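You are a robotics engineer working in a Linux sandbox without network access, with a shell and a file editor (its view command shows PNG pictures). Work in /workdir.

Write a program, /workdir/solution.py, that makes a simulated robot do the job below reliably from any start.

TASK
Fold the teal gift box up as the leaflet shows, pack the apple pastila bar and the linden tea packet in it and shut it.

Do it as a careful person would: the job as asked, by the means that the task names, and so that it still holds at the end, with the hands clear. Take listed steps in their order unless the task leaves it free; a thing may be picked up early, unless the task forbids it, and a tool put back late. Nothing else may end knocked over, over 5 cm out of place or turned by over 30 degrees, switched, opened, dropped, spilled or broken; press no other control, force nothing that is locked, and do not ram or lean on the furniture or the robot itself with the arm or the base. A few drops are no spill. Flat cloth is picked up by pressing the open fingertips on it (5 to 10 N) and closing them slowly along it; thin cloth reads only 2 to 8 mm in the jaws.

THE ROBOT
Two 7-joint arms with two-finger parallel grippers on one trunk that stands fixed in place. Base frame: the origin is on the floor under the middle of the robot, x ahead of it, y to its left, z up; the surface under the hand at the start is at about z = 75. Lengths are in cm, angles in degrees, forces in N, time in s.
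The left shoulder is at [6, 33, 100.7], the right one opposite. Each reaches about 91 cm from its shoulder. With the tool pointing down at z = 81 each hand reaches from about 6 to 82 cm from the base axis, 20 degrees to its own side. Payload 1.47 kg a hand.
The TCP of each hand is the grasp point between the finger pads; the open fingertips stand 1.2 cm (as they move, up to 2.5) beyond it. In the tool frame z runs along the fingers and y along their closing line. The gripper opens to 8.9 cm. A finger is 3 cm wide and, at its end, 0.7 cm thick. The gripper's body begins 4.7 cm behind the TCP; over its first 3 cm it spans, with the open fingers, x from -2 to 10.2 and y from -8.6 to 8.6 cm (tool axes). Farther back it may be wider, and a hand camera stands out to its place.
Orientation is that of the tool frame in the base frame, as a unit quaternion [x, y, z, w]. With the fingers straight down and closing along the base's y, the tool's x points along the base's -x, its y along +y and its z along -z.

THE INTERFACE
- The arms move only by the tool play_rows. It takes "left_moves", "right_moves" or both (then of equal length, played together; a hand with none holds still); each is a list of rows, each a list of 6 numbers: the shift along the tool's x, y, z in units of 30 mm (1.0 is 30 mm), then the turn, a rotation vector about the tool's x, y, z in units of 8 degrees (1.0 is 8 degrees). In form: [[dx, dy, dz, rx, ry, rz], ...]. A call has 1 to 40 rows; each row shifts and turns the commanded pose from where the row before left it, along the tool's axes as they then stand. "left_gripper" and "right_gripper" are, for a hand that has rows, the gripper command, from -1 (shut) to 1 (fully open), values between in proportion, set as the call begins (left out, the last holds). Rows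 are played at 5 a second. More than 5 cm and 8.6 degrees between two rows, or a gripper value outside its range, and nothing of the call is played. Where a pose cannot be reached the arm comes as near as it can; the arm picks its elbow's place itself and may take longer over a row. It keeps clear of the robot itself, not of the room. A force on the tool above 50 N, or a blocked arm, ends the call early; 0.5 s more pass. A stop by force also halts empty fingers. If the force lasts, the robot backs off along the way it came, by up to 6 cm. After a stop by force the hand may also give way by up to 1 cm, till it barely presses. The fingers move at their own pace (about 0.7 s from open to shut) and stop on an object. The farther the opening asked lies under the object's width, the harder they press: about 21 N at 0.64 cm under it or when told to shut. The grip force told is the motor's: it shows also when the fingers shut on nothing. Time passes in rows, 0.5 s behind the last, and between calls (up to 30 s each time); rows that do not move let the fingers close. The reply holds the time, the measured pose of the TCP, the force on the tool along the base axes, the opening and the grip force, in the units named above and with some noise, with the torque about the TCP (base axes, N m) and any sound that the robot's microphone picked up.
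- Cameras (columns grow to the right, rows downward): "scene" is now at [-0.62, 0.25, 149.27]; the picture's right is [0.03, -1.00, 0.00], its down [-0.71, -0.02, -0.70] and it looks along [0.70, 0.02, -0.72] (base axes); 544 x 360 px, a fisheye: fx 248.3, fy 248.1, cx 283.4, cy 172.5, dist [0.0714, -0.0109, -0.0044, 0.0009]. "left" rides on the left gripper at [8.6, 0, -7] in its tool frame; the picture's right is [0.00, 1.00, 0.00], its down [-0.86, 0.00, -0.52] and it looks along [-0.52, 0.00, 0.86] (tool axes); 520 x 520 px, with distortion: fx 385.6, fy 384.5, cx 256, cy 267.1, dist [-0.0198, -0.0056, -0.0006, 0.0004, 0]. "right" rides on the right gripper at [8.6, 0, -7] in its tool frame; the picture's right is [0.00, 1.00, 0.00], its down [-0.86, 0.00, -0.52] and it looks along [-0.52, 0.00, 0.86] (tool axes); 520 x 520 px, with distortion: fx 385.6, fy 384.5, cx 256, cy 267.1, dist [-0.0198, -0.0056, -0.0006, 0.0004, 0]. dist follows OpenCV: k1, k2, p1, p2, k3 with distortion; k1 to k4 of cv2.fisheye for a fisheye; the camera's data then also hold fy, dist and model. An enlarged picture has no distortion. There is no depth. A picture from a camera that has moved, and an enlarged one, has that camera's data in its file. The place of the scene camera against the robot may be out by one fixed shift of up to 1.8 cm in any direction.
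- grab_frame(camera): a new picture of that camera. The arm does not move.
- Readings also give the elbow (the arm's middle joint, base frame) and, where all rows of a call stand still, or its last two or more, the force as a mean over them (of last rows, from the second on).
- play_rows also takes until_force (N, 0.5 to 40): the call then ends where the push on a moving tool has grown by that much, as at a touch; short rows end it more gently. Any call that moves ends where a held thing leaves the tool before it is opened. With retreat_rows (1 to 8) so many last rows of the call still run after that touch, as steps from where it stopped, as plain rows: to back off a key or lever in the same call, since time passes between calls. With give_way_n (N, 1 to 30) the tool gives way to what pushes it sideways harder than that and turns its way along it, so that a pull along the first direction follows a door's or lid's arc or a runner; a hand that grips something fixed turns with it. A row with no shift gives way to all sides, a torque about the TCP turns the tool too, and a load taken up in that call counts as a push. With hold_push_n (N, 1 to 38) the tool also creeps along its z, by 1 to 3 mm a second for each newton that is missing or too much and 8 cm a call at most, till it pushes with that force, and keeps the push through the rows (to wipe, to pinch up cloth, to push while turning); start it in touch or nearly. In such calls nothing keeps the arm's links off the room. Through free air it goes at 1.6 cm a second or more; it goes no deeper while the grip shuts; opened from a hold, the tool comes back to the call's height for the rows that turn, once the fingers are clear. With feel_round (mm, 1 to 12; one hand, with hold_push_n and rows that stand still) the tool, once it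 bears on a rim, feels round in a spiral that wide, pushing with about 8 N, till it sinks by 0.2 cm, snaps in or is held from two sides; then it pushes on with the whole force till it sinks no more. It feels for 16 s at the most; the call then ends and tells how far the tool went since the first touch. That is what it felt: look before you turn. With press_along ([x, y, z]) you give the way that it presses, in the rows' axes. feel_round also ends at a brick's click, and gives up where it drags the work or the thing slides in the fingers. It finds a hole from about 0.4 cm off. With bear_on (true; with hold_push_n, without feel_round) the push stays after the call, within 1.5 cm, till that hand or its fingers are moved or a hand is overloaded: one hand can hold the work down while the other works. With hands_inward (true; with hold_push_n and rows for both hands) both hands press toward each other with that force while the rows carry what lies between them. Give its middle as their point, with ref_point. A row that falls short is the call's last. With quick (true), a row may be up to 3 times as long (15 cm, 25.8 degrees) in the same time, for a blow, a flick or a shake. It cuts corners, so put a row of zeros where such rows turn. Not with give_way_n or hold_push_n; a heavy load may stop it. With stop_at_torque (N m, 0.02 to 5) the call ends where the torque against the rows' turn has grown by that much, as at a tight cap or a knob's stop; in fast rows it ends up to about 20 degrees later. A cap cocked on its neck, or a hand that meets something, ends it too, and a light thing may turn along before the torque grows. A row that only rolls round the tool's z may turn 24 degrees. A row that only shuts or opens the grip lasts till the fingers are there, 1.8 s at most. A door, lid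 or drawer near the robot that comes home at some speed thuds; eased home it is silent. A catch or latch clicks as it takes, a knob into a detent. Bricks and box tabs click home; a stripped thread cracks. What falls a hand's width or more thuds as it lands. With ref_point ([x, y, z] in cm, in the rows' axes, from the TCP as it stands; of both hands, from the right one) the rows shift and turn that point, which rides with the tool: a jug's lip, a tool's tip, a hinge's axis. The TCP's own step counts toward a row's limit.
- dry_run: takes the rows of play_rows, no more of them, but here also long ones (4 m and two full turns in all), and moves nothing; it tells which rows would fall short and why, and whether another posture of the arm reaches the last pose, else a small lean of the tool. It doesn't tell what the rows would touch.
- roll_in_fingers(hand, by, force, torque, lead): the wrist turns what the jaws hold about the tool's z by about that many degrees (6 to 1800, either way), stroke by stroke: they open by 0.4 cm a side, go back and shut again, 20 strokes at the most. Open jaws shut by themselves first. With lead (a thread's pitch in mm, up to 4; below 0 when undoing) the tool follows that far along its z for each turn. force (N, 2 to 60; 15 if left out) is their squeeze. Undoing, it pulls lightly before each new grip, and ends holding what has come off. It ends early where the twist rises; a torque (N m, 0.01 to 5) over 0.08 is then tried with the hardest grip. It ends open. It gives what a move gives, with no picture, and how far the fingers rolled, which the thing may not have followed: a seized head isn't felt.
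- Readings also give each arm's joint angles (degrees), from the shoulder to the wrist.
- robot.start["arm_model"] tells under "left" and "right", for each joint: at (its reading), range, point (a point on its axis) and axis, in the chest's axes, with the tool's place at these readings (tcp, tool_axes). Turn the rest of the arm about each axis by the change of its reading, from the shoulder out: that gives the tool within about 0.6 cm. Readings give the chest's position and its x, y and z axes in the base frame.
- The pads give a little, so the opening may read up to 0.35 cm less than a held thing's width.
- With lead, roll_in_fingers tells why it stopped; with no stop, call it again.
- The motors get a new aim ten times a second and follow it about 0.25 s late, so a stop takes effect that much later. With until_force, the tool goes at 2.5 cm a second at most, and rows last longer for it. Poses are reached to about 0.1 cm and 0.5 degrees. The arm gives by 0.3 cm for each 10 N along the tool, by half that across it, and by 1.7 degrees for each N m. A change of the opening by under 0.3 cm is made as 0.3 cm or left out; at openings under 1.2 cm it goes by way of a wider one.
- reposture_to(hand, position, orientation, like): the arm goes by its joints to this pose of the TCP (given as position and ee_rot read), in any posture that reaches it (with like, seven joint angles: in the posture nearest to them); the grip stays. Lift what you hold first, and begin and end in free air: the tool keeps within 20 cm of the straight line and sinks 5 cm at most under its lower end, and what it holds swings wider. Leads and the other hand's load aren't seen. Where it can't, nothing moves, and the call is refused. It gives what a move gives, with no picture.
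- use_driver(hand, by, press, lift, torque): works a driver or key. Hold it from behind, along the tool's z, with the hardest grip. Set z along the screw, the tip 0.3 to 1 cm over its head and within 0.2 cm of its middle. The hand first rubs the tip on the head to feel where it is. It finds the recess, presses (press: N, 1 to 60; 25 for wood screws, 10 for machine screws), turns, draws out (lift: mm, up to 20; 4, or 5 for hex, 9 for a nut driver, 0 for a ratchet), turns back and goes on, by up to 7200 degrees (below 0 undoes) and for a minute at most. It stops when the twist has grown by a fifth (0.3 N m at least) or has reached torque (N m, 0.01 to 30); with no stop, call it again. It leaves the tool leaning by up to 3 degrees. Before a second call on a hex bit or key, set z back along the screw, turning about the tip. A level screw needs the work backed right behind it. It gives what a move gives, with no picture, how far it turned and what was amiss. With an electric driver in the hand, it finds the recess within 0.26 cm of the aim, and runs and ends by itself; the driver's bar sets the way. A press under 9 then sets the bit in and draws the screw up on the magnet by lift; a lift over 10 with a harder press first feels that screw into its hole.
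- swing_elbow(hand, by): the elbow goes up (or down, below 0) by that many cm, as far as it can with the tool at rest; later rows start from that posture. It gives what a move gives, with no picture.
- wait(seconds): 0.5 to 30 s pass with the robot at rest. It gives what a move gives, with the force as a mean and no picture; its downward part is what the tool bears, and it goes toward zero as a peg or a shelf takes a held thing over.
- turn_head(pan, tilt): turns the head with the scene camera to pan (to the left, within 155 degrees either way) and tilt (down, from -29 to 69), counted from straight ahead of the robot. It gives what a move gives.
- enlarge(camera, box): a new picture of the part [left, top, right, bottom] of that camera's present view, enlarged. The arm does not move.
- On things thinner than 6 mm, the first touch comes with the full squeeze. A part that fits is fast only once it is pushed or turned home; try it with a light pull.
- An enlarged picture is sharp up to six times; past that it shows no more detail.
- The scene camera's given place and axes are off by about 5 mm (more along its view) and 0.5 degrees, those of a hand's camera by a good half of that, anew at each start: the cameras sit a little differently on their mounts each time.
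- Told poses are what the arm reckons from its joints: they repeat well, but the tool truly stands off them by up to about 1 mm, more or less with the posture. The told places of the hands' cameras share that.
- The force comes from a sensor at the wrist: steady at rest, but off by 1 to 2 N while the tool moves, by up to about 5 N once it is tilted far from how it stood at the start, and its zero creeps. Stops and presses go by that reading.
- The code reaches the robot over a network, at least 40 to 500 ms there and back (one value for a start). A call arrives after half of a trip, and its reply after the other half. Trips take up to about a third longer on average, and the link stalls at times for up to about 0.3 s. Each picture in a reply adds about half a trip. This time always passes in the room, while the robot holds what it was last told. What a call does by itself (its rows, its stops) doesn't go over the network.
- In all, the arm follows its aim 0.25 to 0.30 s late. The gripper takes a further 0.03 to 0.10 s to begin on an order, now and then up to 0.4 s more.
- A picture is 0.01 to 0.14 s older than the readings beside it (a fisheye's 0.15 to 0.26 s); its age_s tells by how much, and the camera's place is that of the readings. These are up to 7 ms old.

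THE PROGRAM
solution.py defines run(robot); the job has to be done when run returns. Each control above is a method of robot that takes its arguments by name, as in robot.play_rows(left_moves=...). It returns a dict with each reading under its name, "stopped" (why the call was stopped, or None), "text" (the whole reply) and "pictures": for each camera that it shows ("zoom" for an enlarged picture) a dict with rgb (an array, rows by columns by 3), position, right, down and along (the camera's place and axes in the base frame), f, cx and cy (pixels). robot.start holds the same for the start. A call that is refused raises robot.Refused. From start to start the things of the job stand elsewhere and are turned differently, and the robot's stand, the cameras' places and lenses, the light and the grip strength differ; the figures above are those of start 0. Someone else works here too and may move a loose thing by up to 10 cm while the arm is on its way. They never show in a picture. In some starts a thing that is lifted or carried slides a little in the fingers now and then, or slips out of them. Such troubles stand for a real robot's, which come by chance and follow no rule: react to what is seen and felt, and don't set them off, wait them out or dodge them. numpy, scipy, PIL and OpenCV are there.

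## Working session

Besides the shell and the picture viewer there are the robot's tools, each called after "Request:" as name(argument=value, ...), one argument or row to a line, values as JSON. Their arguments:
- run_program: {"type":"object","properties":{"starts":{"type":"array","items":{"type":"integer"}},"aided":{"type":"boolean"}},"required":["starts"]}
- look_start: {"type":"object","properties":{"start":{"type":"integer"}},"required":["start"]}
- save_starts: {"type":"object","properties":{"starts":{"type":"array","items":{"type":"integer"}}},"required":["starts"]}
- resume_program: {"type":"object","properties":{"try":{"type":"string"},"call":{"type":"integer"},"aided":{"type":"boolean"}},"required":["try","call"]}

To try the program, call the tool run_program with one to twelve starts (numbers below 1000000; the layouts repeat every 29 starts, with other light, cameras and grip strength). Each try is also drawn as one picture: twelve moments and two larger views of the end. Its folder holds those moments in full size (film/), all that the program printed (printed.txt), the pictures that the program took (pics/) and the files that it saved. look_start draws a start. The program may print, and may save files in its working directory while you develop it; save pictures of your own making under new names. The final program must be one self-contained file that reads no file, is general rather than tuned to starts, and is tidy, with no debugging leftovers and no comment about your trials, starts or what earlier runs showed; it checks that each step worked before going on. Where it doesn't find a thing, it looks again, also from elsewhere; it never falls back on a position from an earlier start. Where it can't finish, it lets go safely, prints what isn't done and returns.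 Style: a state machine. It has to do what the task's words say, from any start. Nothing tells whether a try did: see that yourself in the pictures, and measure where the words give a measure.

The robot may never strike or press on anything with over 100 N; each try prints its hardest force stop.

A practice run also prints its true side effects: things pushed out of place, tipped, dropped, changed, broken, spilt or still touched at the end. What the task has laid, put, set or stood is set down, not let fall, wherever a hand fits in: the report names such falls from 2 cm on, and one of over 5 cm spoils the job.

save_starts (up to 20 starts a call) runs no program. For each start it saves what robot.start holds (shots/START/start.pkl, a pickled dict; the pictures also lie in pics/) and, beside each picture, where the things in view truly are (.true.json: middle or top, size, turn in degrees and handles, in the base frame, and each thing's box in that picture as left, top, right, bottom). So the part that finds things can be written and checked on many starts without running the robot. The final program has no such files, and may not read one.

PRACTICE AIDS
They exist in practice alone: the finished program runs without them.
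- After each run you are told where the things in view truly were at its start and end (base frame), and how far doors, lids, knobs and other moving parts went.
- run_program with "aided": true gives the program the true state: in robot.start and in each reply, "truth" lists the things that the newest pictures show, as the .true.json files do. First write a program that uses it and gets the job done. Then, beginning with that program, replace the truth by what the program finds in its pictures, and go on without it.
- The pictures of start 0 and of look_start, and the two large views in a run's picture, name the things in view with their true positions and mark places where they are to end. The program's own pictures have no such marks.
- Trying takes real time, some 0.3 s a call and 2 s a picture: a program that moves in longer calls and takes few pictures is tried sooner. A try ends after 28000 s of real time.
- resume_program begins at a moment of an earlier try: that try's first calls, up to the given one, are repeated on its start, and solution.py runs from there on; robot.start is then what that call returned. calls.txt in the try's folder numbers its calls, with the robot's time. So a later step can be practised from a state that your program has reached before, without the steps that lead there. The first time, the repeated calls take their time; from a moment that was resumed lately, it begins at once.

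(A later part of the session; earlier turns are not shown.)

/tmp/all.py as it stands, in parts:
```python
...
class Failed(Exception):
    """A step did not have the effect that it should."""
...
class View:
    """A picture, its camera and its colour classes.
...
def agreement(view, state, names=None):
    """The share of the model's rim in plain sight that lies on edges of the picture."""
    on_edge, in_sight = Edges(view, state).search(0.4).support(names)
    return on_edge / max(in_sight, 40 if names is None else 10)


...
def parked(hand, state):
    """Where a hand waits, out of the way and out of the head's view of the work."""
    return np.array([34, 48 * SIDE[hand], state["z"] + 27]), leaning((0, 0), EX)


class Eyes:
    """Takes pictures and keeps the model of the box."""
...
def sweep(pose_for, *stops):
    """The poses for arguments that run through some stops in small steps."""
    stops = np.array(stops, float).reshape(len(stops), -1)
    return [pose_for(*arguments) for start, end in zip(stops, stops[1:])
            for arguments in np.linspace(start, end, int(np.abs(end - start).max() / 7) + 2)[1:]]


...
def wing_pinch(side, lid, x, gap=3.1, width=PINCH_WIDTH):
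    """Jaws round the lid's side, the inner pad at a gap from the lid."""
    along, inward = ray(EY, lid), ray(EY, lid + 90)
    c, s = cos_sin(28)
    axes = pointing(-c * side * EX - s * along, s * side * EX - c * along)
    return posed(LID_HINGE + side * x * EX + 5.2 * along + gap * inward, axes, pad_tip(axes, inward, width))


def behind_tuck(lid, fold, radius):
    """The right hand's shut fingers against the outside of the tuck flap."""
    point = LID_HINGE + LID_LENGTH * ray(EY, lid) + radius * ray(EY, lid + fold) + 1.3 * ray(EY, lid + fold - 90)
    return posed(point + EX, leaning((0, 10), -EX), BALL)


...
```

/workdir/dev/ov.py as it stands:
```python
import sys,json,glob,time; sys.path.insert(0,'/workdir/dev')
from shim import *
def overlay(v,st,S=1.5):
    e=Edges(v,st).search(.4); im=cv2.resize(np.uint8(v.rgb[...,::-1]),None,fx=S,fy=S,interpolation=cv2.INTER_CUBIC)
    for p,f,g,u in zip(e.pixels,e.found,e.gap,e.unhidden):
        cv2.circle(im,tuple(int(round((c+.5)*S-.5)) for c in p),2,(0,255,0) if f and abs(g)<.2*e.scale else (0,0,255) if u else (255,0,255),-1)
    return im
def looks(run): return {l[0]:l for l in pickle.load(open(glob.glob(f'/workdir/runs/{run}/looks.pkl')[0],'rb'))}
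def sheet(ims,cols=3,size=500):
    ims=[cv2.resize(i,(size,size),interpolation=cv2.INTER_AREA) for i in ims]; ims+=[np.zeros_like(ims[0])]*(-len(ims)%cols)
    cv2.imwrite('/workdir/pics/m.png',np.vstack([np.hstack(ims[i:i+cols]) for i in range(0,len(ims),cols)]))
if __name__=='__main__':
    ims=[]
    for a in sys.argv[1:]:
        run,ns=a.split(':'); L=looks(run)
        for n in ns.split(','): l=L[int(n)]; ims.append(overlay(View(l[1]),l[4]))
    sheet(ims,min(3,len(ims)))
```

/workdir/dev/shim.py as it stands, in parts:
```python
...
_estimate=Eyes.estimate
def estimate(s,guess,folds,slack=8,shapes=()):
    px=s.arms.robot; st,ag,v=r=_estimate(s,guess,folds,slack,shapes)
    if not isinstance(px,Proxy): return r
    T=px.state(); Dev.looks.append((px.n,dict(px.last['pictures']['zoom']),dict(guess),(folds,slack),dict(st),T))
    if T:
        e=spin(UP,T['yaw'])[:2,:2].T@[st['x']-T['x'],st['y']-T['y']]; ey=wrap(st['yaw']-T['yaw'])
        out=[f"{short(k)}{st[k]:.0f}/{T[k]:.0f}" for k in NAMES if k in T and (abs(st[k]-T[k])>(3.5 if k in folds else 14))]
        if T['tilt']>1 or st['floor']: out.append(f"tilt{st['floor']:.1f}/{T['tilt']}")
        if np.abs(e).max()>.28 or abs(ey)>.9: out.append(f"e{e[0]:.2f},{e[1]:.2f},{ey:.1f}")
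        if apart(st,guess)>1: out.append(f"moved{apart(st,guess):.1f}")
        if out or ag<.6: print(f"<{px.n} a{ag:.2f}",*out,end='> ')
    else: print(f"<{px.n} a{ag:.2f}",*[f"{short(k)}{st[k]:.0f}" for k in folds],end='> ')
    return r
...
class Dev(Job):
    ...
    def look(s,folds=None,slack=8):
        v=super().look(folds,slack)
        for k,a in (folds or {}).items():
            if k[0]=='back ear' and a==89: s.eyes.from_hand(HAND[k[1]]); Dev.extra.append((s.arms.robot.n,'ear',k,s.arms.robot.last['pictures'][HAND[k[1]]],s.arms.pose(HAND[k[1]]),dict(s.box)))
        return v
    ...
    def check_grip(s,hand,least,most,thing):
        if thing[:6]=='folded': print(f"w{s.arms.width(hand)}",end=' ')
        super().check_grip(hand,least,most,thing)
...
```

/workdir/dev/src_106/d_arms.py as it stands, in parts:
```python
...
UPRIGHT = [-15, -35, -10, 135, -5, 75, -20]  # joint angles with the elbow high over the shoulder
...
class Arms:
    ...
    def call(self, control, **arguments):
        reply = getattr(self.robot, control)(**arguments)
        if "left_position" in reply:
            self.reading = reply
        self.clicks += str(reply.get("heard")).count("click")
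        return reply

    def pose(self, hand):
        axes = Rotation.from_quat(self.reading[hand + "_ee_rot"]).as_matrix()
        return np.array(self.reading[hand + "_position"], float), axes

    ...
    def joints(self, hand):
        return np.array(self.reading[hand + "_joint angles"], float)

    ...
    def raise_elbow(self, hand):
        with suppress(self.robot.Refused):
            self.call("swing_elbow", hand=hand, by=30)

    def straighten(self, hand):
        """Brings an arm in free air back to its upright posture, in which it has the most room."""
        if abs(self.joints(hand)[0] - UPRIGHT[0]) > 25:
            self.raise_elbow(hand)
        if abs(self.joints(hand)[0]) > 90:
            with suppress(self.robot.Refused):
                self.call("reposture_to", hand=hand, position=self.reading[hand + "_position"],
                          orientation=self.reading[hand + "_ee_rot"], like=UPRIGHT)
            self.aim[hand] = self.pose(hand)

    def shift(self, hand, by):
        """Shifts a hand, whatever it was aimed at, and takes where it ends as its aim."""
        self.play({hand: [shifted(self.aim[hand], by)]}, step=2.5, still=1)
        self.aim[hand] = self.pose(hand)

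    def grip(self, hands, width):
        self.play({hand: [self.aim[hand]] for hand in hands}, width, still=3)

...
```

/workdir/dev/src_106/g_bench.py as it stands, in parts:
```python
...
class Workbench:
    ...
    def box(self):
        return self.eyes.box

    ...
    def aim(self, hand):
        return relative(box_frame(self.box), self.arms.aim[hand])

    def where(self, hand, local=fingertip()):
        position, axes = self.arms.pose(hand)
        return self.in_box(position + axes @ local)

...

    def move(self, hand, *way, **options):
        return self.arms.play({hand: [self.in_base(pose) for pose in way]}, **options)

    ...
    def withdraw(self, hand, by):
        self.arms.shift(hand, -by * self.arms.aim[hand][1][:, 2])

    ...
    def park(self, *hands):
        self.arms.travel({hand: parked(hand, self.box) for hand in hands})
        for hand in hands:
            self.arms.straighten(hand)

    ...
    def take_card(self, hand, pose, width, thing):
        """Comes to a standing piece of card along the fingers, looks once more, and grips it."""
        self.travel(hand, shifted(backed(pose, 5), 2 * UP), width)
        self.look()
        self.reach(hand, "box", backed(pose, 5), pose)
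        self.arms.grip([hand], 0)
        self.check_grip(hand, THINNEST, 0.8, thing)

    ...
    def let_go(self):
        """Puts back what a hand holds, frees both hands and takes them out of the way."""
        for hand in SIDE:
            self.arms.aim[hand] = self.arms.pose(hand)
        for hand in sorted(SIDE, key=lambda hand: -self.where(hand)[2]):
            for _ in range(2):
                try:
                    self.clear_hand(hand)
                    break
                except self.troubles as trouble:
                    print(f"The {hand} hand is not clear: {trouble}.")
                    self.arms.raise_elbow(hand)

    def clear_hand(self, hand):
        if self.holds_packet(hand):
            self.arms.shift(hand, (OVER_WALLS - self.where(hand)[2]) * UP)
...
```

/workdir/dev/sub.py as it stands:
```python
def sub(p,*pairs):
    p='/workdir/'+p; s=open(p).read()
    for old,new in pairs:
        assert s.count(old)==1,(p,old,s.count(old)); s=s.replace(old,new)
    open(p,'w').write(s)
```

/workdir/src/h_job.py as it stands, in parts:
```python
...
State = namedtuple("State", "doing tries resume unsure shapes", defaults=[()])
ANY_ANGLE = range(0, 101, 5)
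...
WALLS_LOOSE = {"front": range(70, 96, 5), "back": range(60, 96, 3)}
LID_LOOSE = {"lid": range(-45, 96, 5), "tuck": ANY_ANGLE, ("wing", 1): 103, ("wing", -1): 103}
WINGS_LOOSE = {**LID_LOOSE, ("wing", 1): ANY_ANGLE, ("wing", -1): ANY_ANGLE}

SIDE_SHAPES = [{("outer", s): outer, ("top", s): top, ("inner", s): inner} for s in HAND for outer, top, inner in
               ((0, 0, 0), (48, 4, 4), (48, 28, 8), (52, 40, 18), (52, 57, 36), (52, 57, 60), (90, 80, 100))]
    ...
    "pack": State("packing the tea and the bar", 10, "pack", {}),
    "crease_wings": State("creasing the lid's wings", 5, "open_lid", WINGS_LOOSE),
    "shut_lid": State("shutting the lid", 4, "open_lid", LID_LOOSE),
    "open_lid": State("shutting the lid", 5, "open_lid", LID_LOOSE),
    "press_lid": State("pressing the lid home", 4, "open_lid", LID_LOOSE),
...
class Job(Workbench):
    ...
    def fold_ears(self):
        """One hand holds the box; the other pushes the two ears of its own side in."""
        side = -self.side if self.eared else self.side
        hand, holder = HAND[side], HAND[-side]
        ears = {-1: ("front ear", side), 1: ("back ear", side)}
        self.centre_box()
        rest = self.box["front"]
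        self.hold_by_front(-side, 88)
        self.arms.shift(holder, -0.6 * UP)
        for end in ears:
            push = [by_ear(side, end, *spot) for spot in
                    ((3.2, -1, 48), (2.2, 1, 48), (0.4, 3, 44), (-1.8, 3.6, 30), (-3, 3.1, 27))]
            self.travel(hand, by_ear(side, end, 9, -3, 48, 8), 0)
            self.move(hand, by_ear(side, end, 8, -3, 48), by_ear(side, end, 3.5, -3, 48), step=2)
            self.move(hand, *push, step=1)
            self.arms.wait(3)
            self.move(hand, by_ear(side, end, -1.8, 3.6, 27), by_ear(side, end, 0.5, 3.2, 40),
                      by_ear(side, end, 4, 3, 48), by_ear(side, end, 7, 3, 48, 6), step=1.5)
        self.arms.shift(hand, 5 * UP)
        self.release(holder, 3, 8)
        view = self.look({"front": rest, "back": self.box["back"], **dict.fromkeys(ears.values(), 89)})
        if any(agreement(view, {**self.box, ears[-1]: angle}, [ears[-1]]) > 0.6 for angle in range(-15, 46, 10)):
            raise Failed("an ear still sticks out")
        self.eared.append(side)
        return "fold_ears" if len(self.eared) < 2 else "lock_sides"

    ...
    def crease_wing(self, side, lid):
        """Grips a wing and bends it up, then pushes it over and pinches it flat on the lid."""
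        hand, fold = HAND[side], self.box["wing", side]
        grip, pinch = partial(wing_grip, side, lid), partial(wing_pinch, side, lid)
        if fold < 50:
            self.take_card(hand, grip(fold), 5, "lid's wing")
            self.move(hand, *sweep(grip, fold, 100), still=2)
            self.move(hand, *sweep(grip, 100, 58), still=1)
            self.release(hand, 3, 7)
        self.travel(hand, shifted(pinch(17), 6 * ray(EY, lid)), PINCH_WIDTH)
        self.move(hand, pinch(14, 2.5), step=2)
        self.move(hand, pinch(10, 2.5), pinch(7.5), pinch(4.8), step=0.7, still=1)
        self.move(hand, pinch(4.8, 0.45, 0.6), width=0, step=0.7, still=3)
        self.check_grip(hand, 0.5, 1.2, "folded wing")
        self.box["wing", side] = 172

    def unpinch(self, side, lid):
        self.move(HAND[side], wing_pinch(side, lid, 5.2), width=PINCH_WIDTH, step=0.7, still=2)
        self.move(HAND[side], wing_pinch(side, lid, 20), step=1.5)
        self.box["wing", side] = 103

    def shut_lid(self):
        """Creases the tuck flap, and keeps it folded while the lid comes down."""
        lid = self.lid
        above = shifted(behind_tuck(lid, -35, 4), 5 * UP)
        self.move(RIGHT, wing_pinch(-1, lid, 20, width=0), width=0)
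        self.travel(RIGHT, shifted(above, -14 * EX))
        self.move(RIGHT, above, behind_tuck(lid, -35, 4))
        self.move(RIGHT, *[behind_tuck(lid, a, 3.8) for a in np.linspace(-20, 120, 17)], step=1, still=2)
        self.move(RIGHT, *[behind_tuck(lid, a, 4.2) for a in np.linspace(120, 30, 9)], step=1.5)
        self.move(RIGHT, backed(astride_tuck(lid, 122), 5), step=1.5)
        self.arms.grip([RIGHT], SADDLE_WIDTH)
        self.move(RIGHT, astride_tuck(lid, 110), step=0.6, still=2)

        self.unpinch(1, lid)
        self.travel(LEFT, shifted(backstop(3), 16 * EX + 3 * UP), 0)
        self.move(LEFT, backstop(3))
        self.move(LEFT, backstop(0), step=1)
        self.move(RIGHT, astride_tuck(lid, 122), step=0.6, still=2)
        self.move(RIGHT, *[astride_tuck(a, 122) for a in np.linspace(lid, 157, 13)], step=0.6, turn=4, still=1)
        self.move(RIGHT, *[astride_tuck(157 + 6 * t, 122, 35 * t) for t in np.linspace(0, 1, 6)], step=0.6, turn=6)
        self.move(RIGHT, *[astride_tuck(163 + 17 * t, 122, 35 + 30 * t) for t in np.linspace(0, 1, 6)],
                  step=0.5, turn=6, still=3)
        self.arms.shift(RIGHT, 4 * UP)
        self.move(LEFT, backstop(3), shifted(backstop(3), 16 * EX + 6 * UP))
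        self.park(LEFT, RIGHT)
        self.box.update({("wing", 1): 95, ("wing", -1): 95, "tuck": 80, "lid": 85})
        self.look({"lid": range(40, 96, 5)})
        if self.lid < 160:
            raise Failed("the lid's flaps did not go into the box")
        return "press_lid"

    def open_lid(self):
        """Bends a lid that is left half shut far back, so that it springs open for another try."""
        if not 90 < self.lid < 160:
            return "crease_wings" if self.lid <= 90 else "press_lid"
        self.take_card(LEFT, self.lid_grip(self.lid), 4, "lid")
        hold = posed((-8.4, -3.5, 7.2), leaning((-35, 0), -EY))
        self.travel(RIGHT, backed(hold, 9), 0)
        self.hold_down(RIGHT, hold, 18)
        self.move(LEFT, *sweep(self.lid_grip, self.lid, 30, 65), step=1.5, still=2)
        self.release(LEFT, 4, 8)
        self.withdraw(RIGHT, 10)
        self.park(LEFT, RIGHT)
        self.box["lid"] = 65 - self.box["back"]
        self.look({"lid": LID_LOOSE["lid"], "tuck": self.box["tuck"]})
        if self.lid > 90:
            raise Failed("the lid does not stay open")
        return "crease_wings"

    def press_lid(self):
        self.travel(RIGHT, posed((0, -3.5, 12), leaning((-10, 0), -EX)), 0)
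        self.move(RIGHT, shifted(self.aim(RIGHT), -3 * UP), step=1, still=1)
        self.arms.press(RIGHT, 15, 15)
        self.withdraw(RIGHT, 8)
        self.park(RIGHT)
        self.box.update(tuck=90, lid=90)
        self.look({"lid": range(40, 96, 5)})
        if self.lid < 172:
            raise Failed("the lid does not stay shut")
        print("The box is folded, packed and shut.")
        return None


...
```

```bash
cd /workdir; for s in 29 36 44; do echo "== $s"; head -1 runs/111_start$s/printed.txt; sed -n '/shut_lid/,$p' runs/111_start$s/printed.txt | cut -c1-700 | head -9; done
```

```text
== 29
['fold_ears_carry', 'ears0', 'lid_back']
#352 shut_lid F89 B89 L23: [365 stop: left tool] ( d-0.3,-0.2,-0 lid66 T115 Rw103 Lw103  r[ 0. -7.  2.]) Trouble in shutting the lid: INJ lid_back.
[378 left hand out of: row 1] 
#378 recover F89 B89 L23: <379 a0.40 e-0.07,2.41,0.5 moved4.6> <384 a0.41 e0.08,-0.44,-179.4> <389 a0.59 e-0.02,-0.70,-179.5> 
#392 open_lid F89 B89 L25: [393 left hand out of: row 29 (row 29: joint 5, 6 at its end (1 is at the shoulder); short by 1.7 cm and 7.0 degree] Trouble in shutting the lid: the left hand fell short of its aim.
[395 left hand out of: row 1 (row 1: joint 5, 6 at its end (1 is at the shoulder); short by 1.7 cm and 0.0 degrees)] The left hand is not clear: the left hand fell short of its aim.
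[396 left hand out of: row 1] [398 left hand out of: row 1 (row 1: joint 5, 6 at its end (1 is at the shoulder); short by 1.7 cm and 0.0 degrees)] The left hand is not clear: the left hand fell short of its aim.
[399 left hand out of: row 1] 
#399 recover F89 B89 L25: <400 a0.38 lid88/32 T-1/68 e0.06,-0.31,-179.6> <405 a0.15 T100/68 e0.27,-0.68,-1.8> <410 a0.39 lid-10/32 T0/68 e-0.03,-0.81,0.4> <415 a0.31 lid37/32 e0.45,-0.25,-0.4> Trouble in shutting the lid: the box is not to be seen.
[420 left hand out of: row 1 (row 1: joint 5, 6 at its end (1 is at the shoulder); short by 1.8 cm and 0.0 degrees)] The left hand is not clear: the left hand fell short of its aim.
== 36
['crease_front_end', 'ears0', 'lid_back']
#435 shut_lid F89 B89 L22: ( d-0.1,-0.3,-1 lid60 T115 Rw103 Lw103  r[-0. -5.  4.]) [452 stop: left tool] Trouble in shutting the lid: INJ lid_back.
[461 left hand out of: row 1] 
#461 recover F89 B89 L22: <462 a0.85 moved6.8> 
#462 open_lid F89 B89 L35: [463 left hand out of: row 12 (row 12: the arm is stretched; short by 4.0 cm and 7.0 degrees)] Trouble in shutting the lid: the left hand fell short of its aim.
[465 left hand out of: row 1 (row 1: joint 6 at its end (1 is at the shoulder); short by 1.0 cm and 0.0 degrees)] The left hand is not clear: the left hand fell short of its aim.
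[466 left hand out of: row 1] [468 left hand out of: row 1 (row 1: joint 6 at its end (1 is at the shoulder); short by 1.0 cm and 0.0 degrees)] The left hand is not clear: the left hand fell short of its aim.
[469 left hand out of: row 1] 
#469 recover F89 B89 L35: <470 a0.81 lid34/29> 
#470 open_lid F89 B89 L34: [471 left hand out of: row 1 (row 1: joint 6 at its end (1 is at the shoulder); short by 2.6 cm and 3.0 degrees)] Trouble in shutting the lid: the left hand fell short of its aim.
== 44
['front_grip', 'fold_ears_carry', 'lid_back']
#368 shut_lid F89 B89 L23: ( d0.0,-0.3,-1 lid63 T115 Rw103 Lw103  r[-0. -4.  3.]) [385 stop: left tool] Trouble in shutting the lid: INJ lid_back.
[394 left hand out of: row 1] 
#394 recover F89 B89 L23: <395 a0.54 e-0.01,-0.32,0.1 moved7.3> 
#395 open_lid F89 B89 L75: 
#395 press_lid F89 B89 L75: <401 a0.47 moved9.2> Trouble in pressing the lid home: the box is not where it was left.

#401 recover F89 B89 L35: 
#402 open_lid F89 B89 L35: [403 left hand out of: row 12 (row 12: joint 6 at its end (1 is at the shoulder); short by 3.6 cm and 7.0 degrees)] Trouble in shutting the lid: the left hand fell short of its aim.
[405 left hand out of: row 1 (row 1: joint 6 at its end (1 is at the shoulder); short by 1.1 cm and 0.0 degrees)] The left hand is not clear: the left hand fell short of its aim.
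```

```bash
cd /workdir; for s in 33 49 56 31 30 50 52 46; do echo "== $s"; head -1 runs/111_start$s/printed.txt; sed -n '/crease_wings/,$p' runs/111_start$s/printed.txt | sed 's/\[[0-9]* [a-z]* hand out o[fn]: row 1\]//g; s/( d[^)]*)//g' | cut -c1-420 | grep -v '^ *$' | head -22; done
```

```text
== 33
['raise_back_end', 'bent0', 'lid_stay']
#355 crease_wings F89 B89 L-28: <356 a0.85 e-0.04,-0.36,0.1> <358 a0.78 e-0.09,-0.30,-0.1> <362 a0.74 e-0.12,-0.29,0.3> w0.8 <376 a0.89 e-0.07,-0.42,0.6> w0.84 <390 a0.92 lid23/17 e-0.09,-0.53,-0.1> 
#390 shut_lid F89 B89 L23:  [407 stop: left tool] Trouble in shutting the lid: INJ lid_stay.
#414 recover F89 B89 L23: <415 a0.93 e-0.11,-0.38,0.7> 
#415 open_lid F89 B89 L36: <417 a0.90 e-0.10,-0.37,0.2> [423 left hand out of: row 11 (row 11: joint 2, 7 at its end (1 is at the shoulder); short by 0.6 cm and 4.0 degree] Trouble in shutting the lid: the left hand fell short of its aim.
#432 recover F89 B89 L36: <433 a0.89 e-0.09,-0.39,0.6 moved1.2> 
#433 open_lid F89 B89 L20: <436 a0.85 e-0.08,-0.41,0.2>  <449 a0.80 e-0.03,-0.39,0.3> Trouble in shutting the lid: the lid does not stay open.
#449 recover F89 B89 L85: <450 a0.75 e-0.07,-0.35,0.3> 
#450 open_lid F89 B89 L85: 
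#450 press_lid F89 B89 L85: <456 a0.80 e-0.12,-0.35,-0.2> The box is folded, packed and shut.
real 3856s
== 49
['crease_front_carry', 'squeezed1', 'pinch_left']
#390 crease_wings F89 B89 L-28: w0.8 w0.8 Trouble in creasing the lid's wings: INJ pinch_left.
#429 recover F89 B89 L-28: <430 a0.66 Rw95/103> 
#430 open_lid F89 B89 L-35: 
#430 crease_wings F89 B89 L-35: <433 a0.69 T19/-0> w0.84 w0.76 <449 a0.76 T19/-0> 
#449 shut_lid F89 B89 L16:     Trouble in shutting the lid: the lid's flaps did not go into the box.
#474 recover F89 B89 L47: 
#475 open_lid F89 B89 L51: <488 a0.66 moved1.2> Trouble in shutting the lid: the lid does not stay open.
#488 recover F89 B89 L75: 
#489 open_lid F89 B89 L76: 
#489 press_lid F89 B89 L76: Trouble in pressing the lid home: the lid does not stay shut.
#495 recover F89 B89 L43: 
#496 open_lid F89 B89 L-5: 
#496 crease_wings F89 B89 L-5: <499 a0.75 T19/45> w0.84 w0.76 
#515 shut_lid F89 B89 L23:   [534 stop: left tool]   
#541 press_lid F89 B89 L95: The box is folded, packed and shut.
real 5041s
== 56
['crease_front_carry', 'squeezed0', 'pinch_right']
#413 crease_wings F89 B89 L-29: w0.8 Trouble in creasing the lid's wings: INJ pinch_right.
#438 recover F89 B89 L-29: <439 a0.86 Rw95/0> 
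#439 open_lid F89 B89 L-30: 
#439 crease_wings F89 B89 L-30: <440 a0.85 Rw95/0 Lw65/103> <442 a0.83 Rw95/0 Lw65/103> w0.8 w0.55 <458 a0.71 Rw172/-4 moved2.2> 
#458 shut_lid F89 B89 L22:   [477 stop: left tool]   <484 a0.68 moved1.4> 
#484 press_lid F89 B89 L72: Trouble in pressing the lid home: the lid does not stay shut.
#490 recover F89 B89 L76: 
#491 open_lid F89 B89 L76: 
#491 press_lid F89 B89 L76: The box is folded, packed and shut.
real 4001s
== 31
['tipped', 'squeezed0', 'pinch_right']
#350 crease_wings F89 B89 L-25: w0.81 Trouble in creasing the lid's wings: INJ pinch_right.
#375 recover F89 B89 L-27: <376 a0.88 Rw15/0> 
#376 open_lid F89 B89 L-34: 
#376 crease_wings F89 B89 L-34: <377 a0.89 Rw15/0> <379 a0.91 T18/-0 Rw15/0 Lw0/103> <383 a0.83 T18/-0 Rw15/0 Lw0/103> Trouble in creasing the lid's wings: the right hand, 0.0 cm open, does not hold the lid's wing.
#393 recover F89 B89 L-34: <394 a0.92 Rw25/0> 
#394 open_lid F89 B89 L-34: 
#394 crease_wings F89 B89 L-34: <395 a0.91 Rw25/0> <397 a0.91 Rw25/0 Lw0/103> <401 a0.82 Rw25/0 Lw0/103> Trouble in creasing the lid's wings: the right hand, 0.0 cm open, does not hold the lid's wing.
#411 recover F89 B89 L-34: <412 a0.92 Rw15/0> 
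#412 open_lid F89 B89 L-34: 
#412 crease_wings F89 B89 L-34: <413 a0.89 Rw15/0> <415 a0.91 Rw15/0 Lw0/103> <419 a0.88 Rw15/0 Lw0/103> Trouble in creasing the lid's wings: the right hand, 0.0 cm open, does not hold the lid's wing.
#429 recover F89 B89 L-34: <430 a0.90 Rw20/0> 
#430 open_lid F89 B89 L-34: 
#430 crease_wings F89 B89 L-34: <431 a0.91 Rw20/0> <433 a0.90 Rw20/0> w0.81 <443 a0.85 Rw20/0> w0.81 <457 a0.88 e-0.04,-0.33,0.1> 
#457 shut_lid F89 B89 L20:   [476 stop: left tool]   
#483 press_lid F89 B89 L90: The box is folded, packed and shut.
real 3735s
== 30
['front_grip', 'bent0', 'lid_side']
#334 crease_wings F89 B89 L-29: w0.79 w0.84 <369 a0.90 lid23/18> 
#369 shut_lid F89 B89 L23:  Trouble in shutting the lid: INJ lid_side.
#393 recover F89 B89 L23: <394 a0.93 moved9.3> 
#394 open_lid F89 B89 L34: 
#407 crease_wings F89 B89 L-23: <410 a0.45> <413 a0.40>  w0.79 w0.79 <437 a0.85 e-0.06,-0.41,0.1> 
#437 shut_lid F90 B89 L21:   [456 stop: left tool]    
#464 press_lid F90 B89 L90: The box is folded, packed and shut.
real 4442s
== 50
['crease_front_end', 'bent1', 'lid_side']
#341 crease_wings F89 B89 L-29: w0.82 w0.82 <376 a0.89 lid23/19> 
#376 shut_lid F89 B89 L23:  Trouble in shutting the lid: INJ lid_side.
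#400 recover F89 B89 L23: <401 a0.91 moved9.1> 
#401 open_lid F89 B89 L36:  
#415 crease_wings F89 B89 L-21: w0.82 w0.82 
#444 shut_lid F91 B89 L21:   [463 stop: left tool]    
#471 press_lid F91 B89 L95: The box is folded, packed and shut.
real 3847s
== 52
['fold_ears_carry', 'ears1', 'lid_side']
#331 crease_wings F89 B89 L-29: w0.81 w0.81 <366 a0.90 lid23/18> 
#366 shut_lid F89 B89 L23:   Trouble in shutting the lid: INJ lid_side.
#392 recover F89 B89 L23: <393 a0.93 moved9.1> 
#393 open_lid F89 B89 L38: <406 a0.81 T63/67> 
#406 crease_wings F89 B89 L-24: w0.81 w0.81 
#435 shut_lid F91 B89 L21:   [454 stop: left tool]    
#462 press_lid F91 B89 L91: The box is folded, packed and shut.
real 3861s
== 46
['tipped', 'bent1', 'pinch_left']
#326 crease_wings F89 B89 L-28: w0.81 w0.85 Trouble in creasing the lid's wings: INJ pinch_left.
#365 recover F89 B89 L-28: 
#366 open_lid F89 B89 L-28: 
#366 crease_wings F89 B89 L-28: w0.81 w0.81 
#385 shut_lid F89 B89 L21:   [404 stop: left tool]   
#411 press_lid F89 B89 L89: <417 a0.83 e-0.05,-0.31,0.5> The box is folded, packed and shut.
real 4019s
```

```bash
cd /workdir; python3 - <<'EOF'
import sys,glob; sys.path.insert(0,'dev')
from ov import *
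ims=[]
for run,ns in (('111_start33',(415,449,456)),('111_start49',(474,488,495)),('111_start29',(379,389)),('111_start44',(395,)),('111_start56',(439,490,497))):
    L=looks(run)
    for n in ns:
        n=min(L,key=lambda k:abs(k-n)); l=L[n]; T=l[5] or {}
        print(run,n,'est',[round(l[4][k]) for k in('x','y','yaw','lid','tuck',('wing',1),('wing',-1))],'true',[round(T[k]) if k in T else None for k in('x','y','yaw','lid','tuck',('wing',1),('wing',-1))])
        im=overlay(View(l[1]),l[4]); h=im.shape[0]; im=np.uint8(255*(im[h//5:-h//5,h//5:-h//5]/255.)**.7); cv2.putText(im,f'{run[4:]}:{n}',(5,30),0,1,(0,255,255),2); ims.append(im)
sheet(ims,4,350)
EOF
```

```text
111_start33 415 est [53, -1, 90, 36, 65, 103, 103] true [53, -1, 89, None, None, None, None]
111_start33 449 est [53, 0, 90, 85, 63, 103, 103] true [53, 0, 90, None, None, None, None]
111_start33 456 est [53, 0, 90, 84, 90, 103, 103] true [53, 0, 90, None, None, None, None]
111_start49 474 est [52, 0, 87, 47, 80, 95, 95] true [51, 0, 87, None, None, None, None]
111_start49 488 est [51, 1, 88, 75, 52, 103, 103] true [51, 1, 88, None, None, 103, None]
111_start49 495 est [51, 1, 88, 43, 90, 103, 103] true [51, 1, 88, None, None, 103, None]
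111_start29 379 est [55, 0, 77, 41, 34, 103, 103] true [58, -1, 77, None, None, None, None]
111_start29 389 est [58, -1, 258, 25, 5, 103, 103] true [58, -1, 77, None, None, None, None]
111_start44 395 est [58, -2, 73, 75, 5, 103, 103] true [57, -1, 73, None, None, None, None]
111_start56 439 est [51, 0, 89, -30, 0, 95, 65] true [51, 0, 89, None, None, 0, None]
111_start56 490 est [52, -3, 87, 76, 90, 95, 95] true [52, -3, 87, None, None, None, None]
111_start56 497 est [52, -3, 87, 95, 90, 103, 103] true [52, -3, 87, None, None, None, None]
```

View /workdir/pics/m.png

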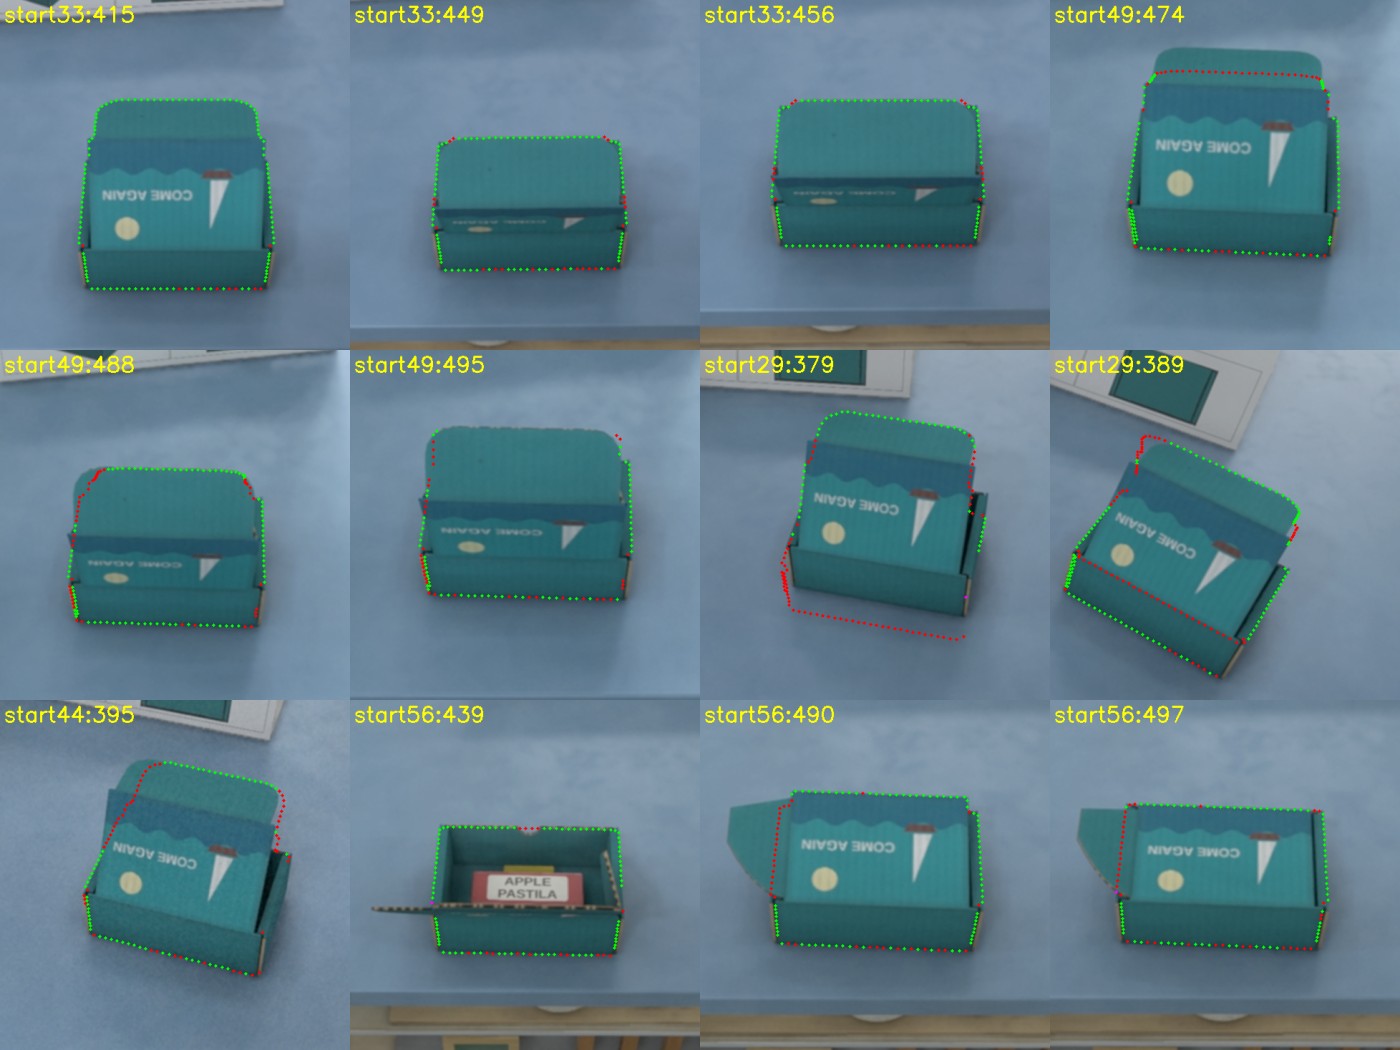

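```bash
cd /workdir; python3 - <<'EOF'
import sys; sys.path.insert(0,'dev')
from sub import sub
sub('src/h_job.py',
('''LID_LOOSE = {"lid": range(-45, 96, 5), "tuck": ANY_ANGLE, ("wing", 1): 103, ("wing", -1): 103}
WINGS_LOOSE = {**LID_LOOSE, ("wing", 1): ANY_ANGLE, ("wing", -1): ANY_ANGLE}

''','''LID_OPENING = {"lid": range(-45, 61, 5)}  # kept apart, since an upright lid has the outline of a shut one
LID_CLOSING = {"lid": range(5, 96, 5)}
'''),
('''5, "open_lid", WINGS_LOOSE),''','''5, "open_lid", LID_OPENING),'''),
('''"shut_lid": State("shutting the lid", 4, "open_lid", LID_LOOSE)''','''"shut_lid": State("shutting the lid", 4, "open_lid", LID_CLOSING)'''),
('''"open_lid": State("shutting the lid", 5, "open_lid", LID_LOOSE)''','''"open_lid": State("shutting the lid", 5, "open_lid", LID_OPENING)'''),
('''4, "open_lid", LID_LOOSE),
}''','''4, "open_lid", LID_CLOSING),
}'''),
('''            self.take_card(hand, grip(fold), 5, "lid's wing")
            self.move(hand, *sweep(grip, fold, 100), still=2)
''','''            self.take_card(hand, grip(fold), 5, "lid's wing")
            self.box["wing", side] = 30
            self.move(hand, *sweep(grip, fold, 100), still=2)
            self.box["wing", side] = 58
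'''),
('''        self.check_grip(hand, 0.5, 1.2, "folded wing")
        self.box["wing", side] = 172
''','''        self.check_grip(hand, 0.65, 1.2, "folded wing")
        self.box["wing", side] = 103
'''),
('''        self.move(HAND[side], wing_pinch(side, lid, 20), step=1.5)
        self.box["wing", side] = 103
''','''        self.move(HAND[side], wing_pinch(side, lid, 20), step=1.5)
'''),
('''        self.move(RIGHT, above, behind_tuck(lid, -35, 4))
''','''        self.move(RIGHT, above, behind_tuck(lid, -35, 4))
        self.box["tuck"] = 65
'''),
('''        self.box.update({("wing", 1): 95, ("wing", -1): 95, "tuck": 80, "lid": 85})
        self.look({"lid": range(40, 96, 5)})
''','''        self.box["lid"] = 85
        self.look(LID_CLOSING)
'''),
('''        self.box["lid"] = 65 - self.box["back"]
        self.look({"lid": LID_LOOSE["lid"], "tuck": self.box["tuck"]})
''','''        self.box["lid"] = 65 - self.box["back"]
        self.look({**LID_OPENING, "tuck": self.box["tuck"]})
'''),
('''    def press_lid(self):
''','''    def press_lid(self):
        """Presses the lid home, feels that it lies level with the walls, and sees that it stays so."""
'''),
('''        self.withdraw(RIGHT, 8)
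        self.park(RIGHT)
        self.box.update(tuck=90, lid=90)
        self.look({"lid": range(40, 96, 5)})
        if self.lid < 172:
            raise Failed("the lid does not stay shut")
''','''        proud = self.where(RIGHT)[2] - LID_HINGE[2]
        self.withdraw(RIGHT, 8)
        self.park(RIGHT)
        self.box["lid"] = 90
        view = self.look(LID_CLOSING)
        if abs(proud) > 0.8 or self.lid < 172:
            raise Failed("the lid does not stay shut")
        if any(self.sticks_out(view, ("wing", side)) for side in HAND):
            raise Failed("a wing of the lid is outside the box")
'''),
('''        if any(agreement(view, {**self.box, ears[-1]: angle}, [ears[-1]]) > 0.6 for angle in range(-15, 46, 10)):
''','''        if self.sticks_out(view, ears[-1]):
'''))
sub('src/g_bench.py',
('''    def move(self, hand, *way, **options):
''','''    def sticks_out(self, view, flap):
        """Whether a view shows a flap that should be folded in about as it lay in the flat blank."""
        return any(agreement(view, {**self.box, flap: angle}, [flap]) > 0.6 for angle in range(-25, 46, 5))

    def move(self, hand, *way, **options):
'''),
('''                    print(f"The {hand} hand is not clear: {trouble}.")
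                    self.arms.raise_elbow(hand)
''','''                    print(f"The {hand} hand is not clear: {trouble}.")
                    self.arms.raise_elbow(hand)
            else:
                self.arms.reposture(hand, parked(hand, self.box))
'''))
sub('src/d_arms.py',
('''        if abs(self.joints(hand)[0]) > 90:
            with suppress(self.robot.Refused):
                self.call("reposture_to", hand=hand, position=self.reading[hand + "_position"],
                          orientation=self.reading[hand + "_ee_rot"], like=UPRIGHT)
            self.aim[hand] = self.pose(hand)
''','''        if abs(self.joints(hand)[0]) > 90:
            self.reposture(hand, self.pose(hand))

    def reposture(self, hand, pose):
        """Takes an arm to a pose by its joints, if it can, which frees it where a joint is at its end."""
        with suppress(self.robot.Refused):
            self.call("reposture_to", hand=hand, position=pose[0].tolist(),
                      orientation=Rotation.from_matrix(pose[1]).as_quat().tolist(), like=UPRIGHT)
        self.aim[hand] = self.pose(hand)
'''))
EOF
cat > dev/t_lid.py <<'EOF'
import sys,glob,time; sys.path.insert(0,'/workdir/dev')
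from ov import *
import shim
def est(l,guess,folds,slack=8):
    e=Eyes.__new__(Eyes); e.box=guess; e.doubts={}; v=View(l[1]); e.zoom_on=lambda *a:v
    return shim._estimate(e,guess,folds,slack)
if __name__=='__main__':
  ims=[]
  W={('wing',1):103,('wing',-1):103,'tuck':65}
  for run,n,folds,g in (('111_start33',415,LID_CLOSING,W),('111_start33',449,LID_OPENING,W),('111_start49',474,LID_CLOSING,W),('111_start49',488,LID_OPENING,W),('111_start29',379,LID_CLOSING,W),('111_start44',395,LID_CLOSING,W),('111_start36',462,LID_CLOSING,W),('111_start56',497,LID_CLOSING,W),('111_start56',439,LID_OPENING,{'tuck':0,('wing',1):0,('wing',-1):103}),('111_start49',430,LID_OPENING,{**W,'tuck':0}),('111_start31',376,LID_OPENING,{'tuck':0,('wing',1):0,('wing',-1):103}),('111_start30',394,LID_CLOSING,W)):
    L=looks(run); l=L[min(L,key=lambda k:abs(k-n))]; T=l[5] or {}; t=time.time()
    st,ag,v=est(l,{**l[2],**g},folds)
    so=[max(agreement(v,{**st,('wing',s):a},[('wing',s)]) for a in range(-25,46,5)) for s in(1,-1)]
    print(run,n,f'a{ag:.2f}','est',[round(float(st[k]),1) for k in('x','y','yaw','lid')],'true',[round(float(T[k]),1) if k in T else None for k in('x','y','yaw','lid')],np.round(so,2),f'{time.time()-t:.1f}s')
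    im=overlay(v,st); h=im.shape[0]; im=np.uint8(255*(im[h//5:-h//5,h//5:-h//5]/255.)**.7); cv2.putText(im,f'{run[4:]}:{n}',(5,30),0,1,(0,255,255),2); ims.append(im)
  sheet(ims,4,300)
EOF
python3 dev/t_lid.py
```

```text
111_start33 415 a0.93 est [53.5, -0.9, 89.7, 36.4] true [53.1, -0.8, 89.0, None] [0. 0.] 0.4s
111_start33 449 a0.75 est [53.1, -0.0, 90.3, -24.0] true [52.7, 0.0, 90.0, None] [0. 0.] 0.4s
111_start49 474 a0.73 est [51.5, 0.0, 87.1, 37.0] true [51.3, -0.1, 87.0, None] [0. 0.] 0.4s
111_start49 488 a0.78 est [51.3, 0.9, 88.1, -12.4] true [51.1, 0.8, 88.0, None] [0. 0.] 0.4s
111_start29 379 a0.75 est [58.2, -0.6, 77.2, 36.9] true [57.8, -0.8, 77.0, None] [0.   0.04] 0.7s
111_start44 395 a0.84 est [57.6, -1.5, 72.9, 32.8] true [57.3, -1.4, 73.0, None] [0.   0.04] 0.7s
111_start36 462 a0.84 est [54.7, -0.5, 73.9, 34.3] true [54.7, -0.4, 74.0, None] [0. 0.] 0.9s
111_start56 497 a0.67 est [51.9, -3.0, 87.3, 95.0] true [51.7, -3.0, 87.0, None] [0.71 0.  ] 0.9s
111_start56 439 a0.83 est [50.7, 0.1, 88.9, -30.0] true [50.8, 0.2, 89.0, None] [0. 0.] 0.6s
111_start49 430 a0.65 est [51.3, 0.7, 90.5, -30.0] true [51.3, 0.6, 91.0, None] [0. 0.] 1.0s
111_start31 376 a0.94 est [52.5, 0.0, 86.9, -27.8] true [52.4, 0.1, 87.0, None] [0.3 0. ] 0.8s
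111_start30 394 a0.92 est [53.6, -6.9, 101.7, 34.0] true [53.5, -6.7, 102.0, None] [0.09 0.  ] 0.9s
```

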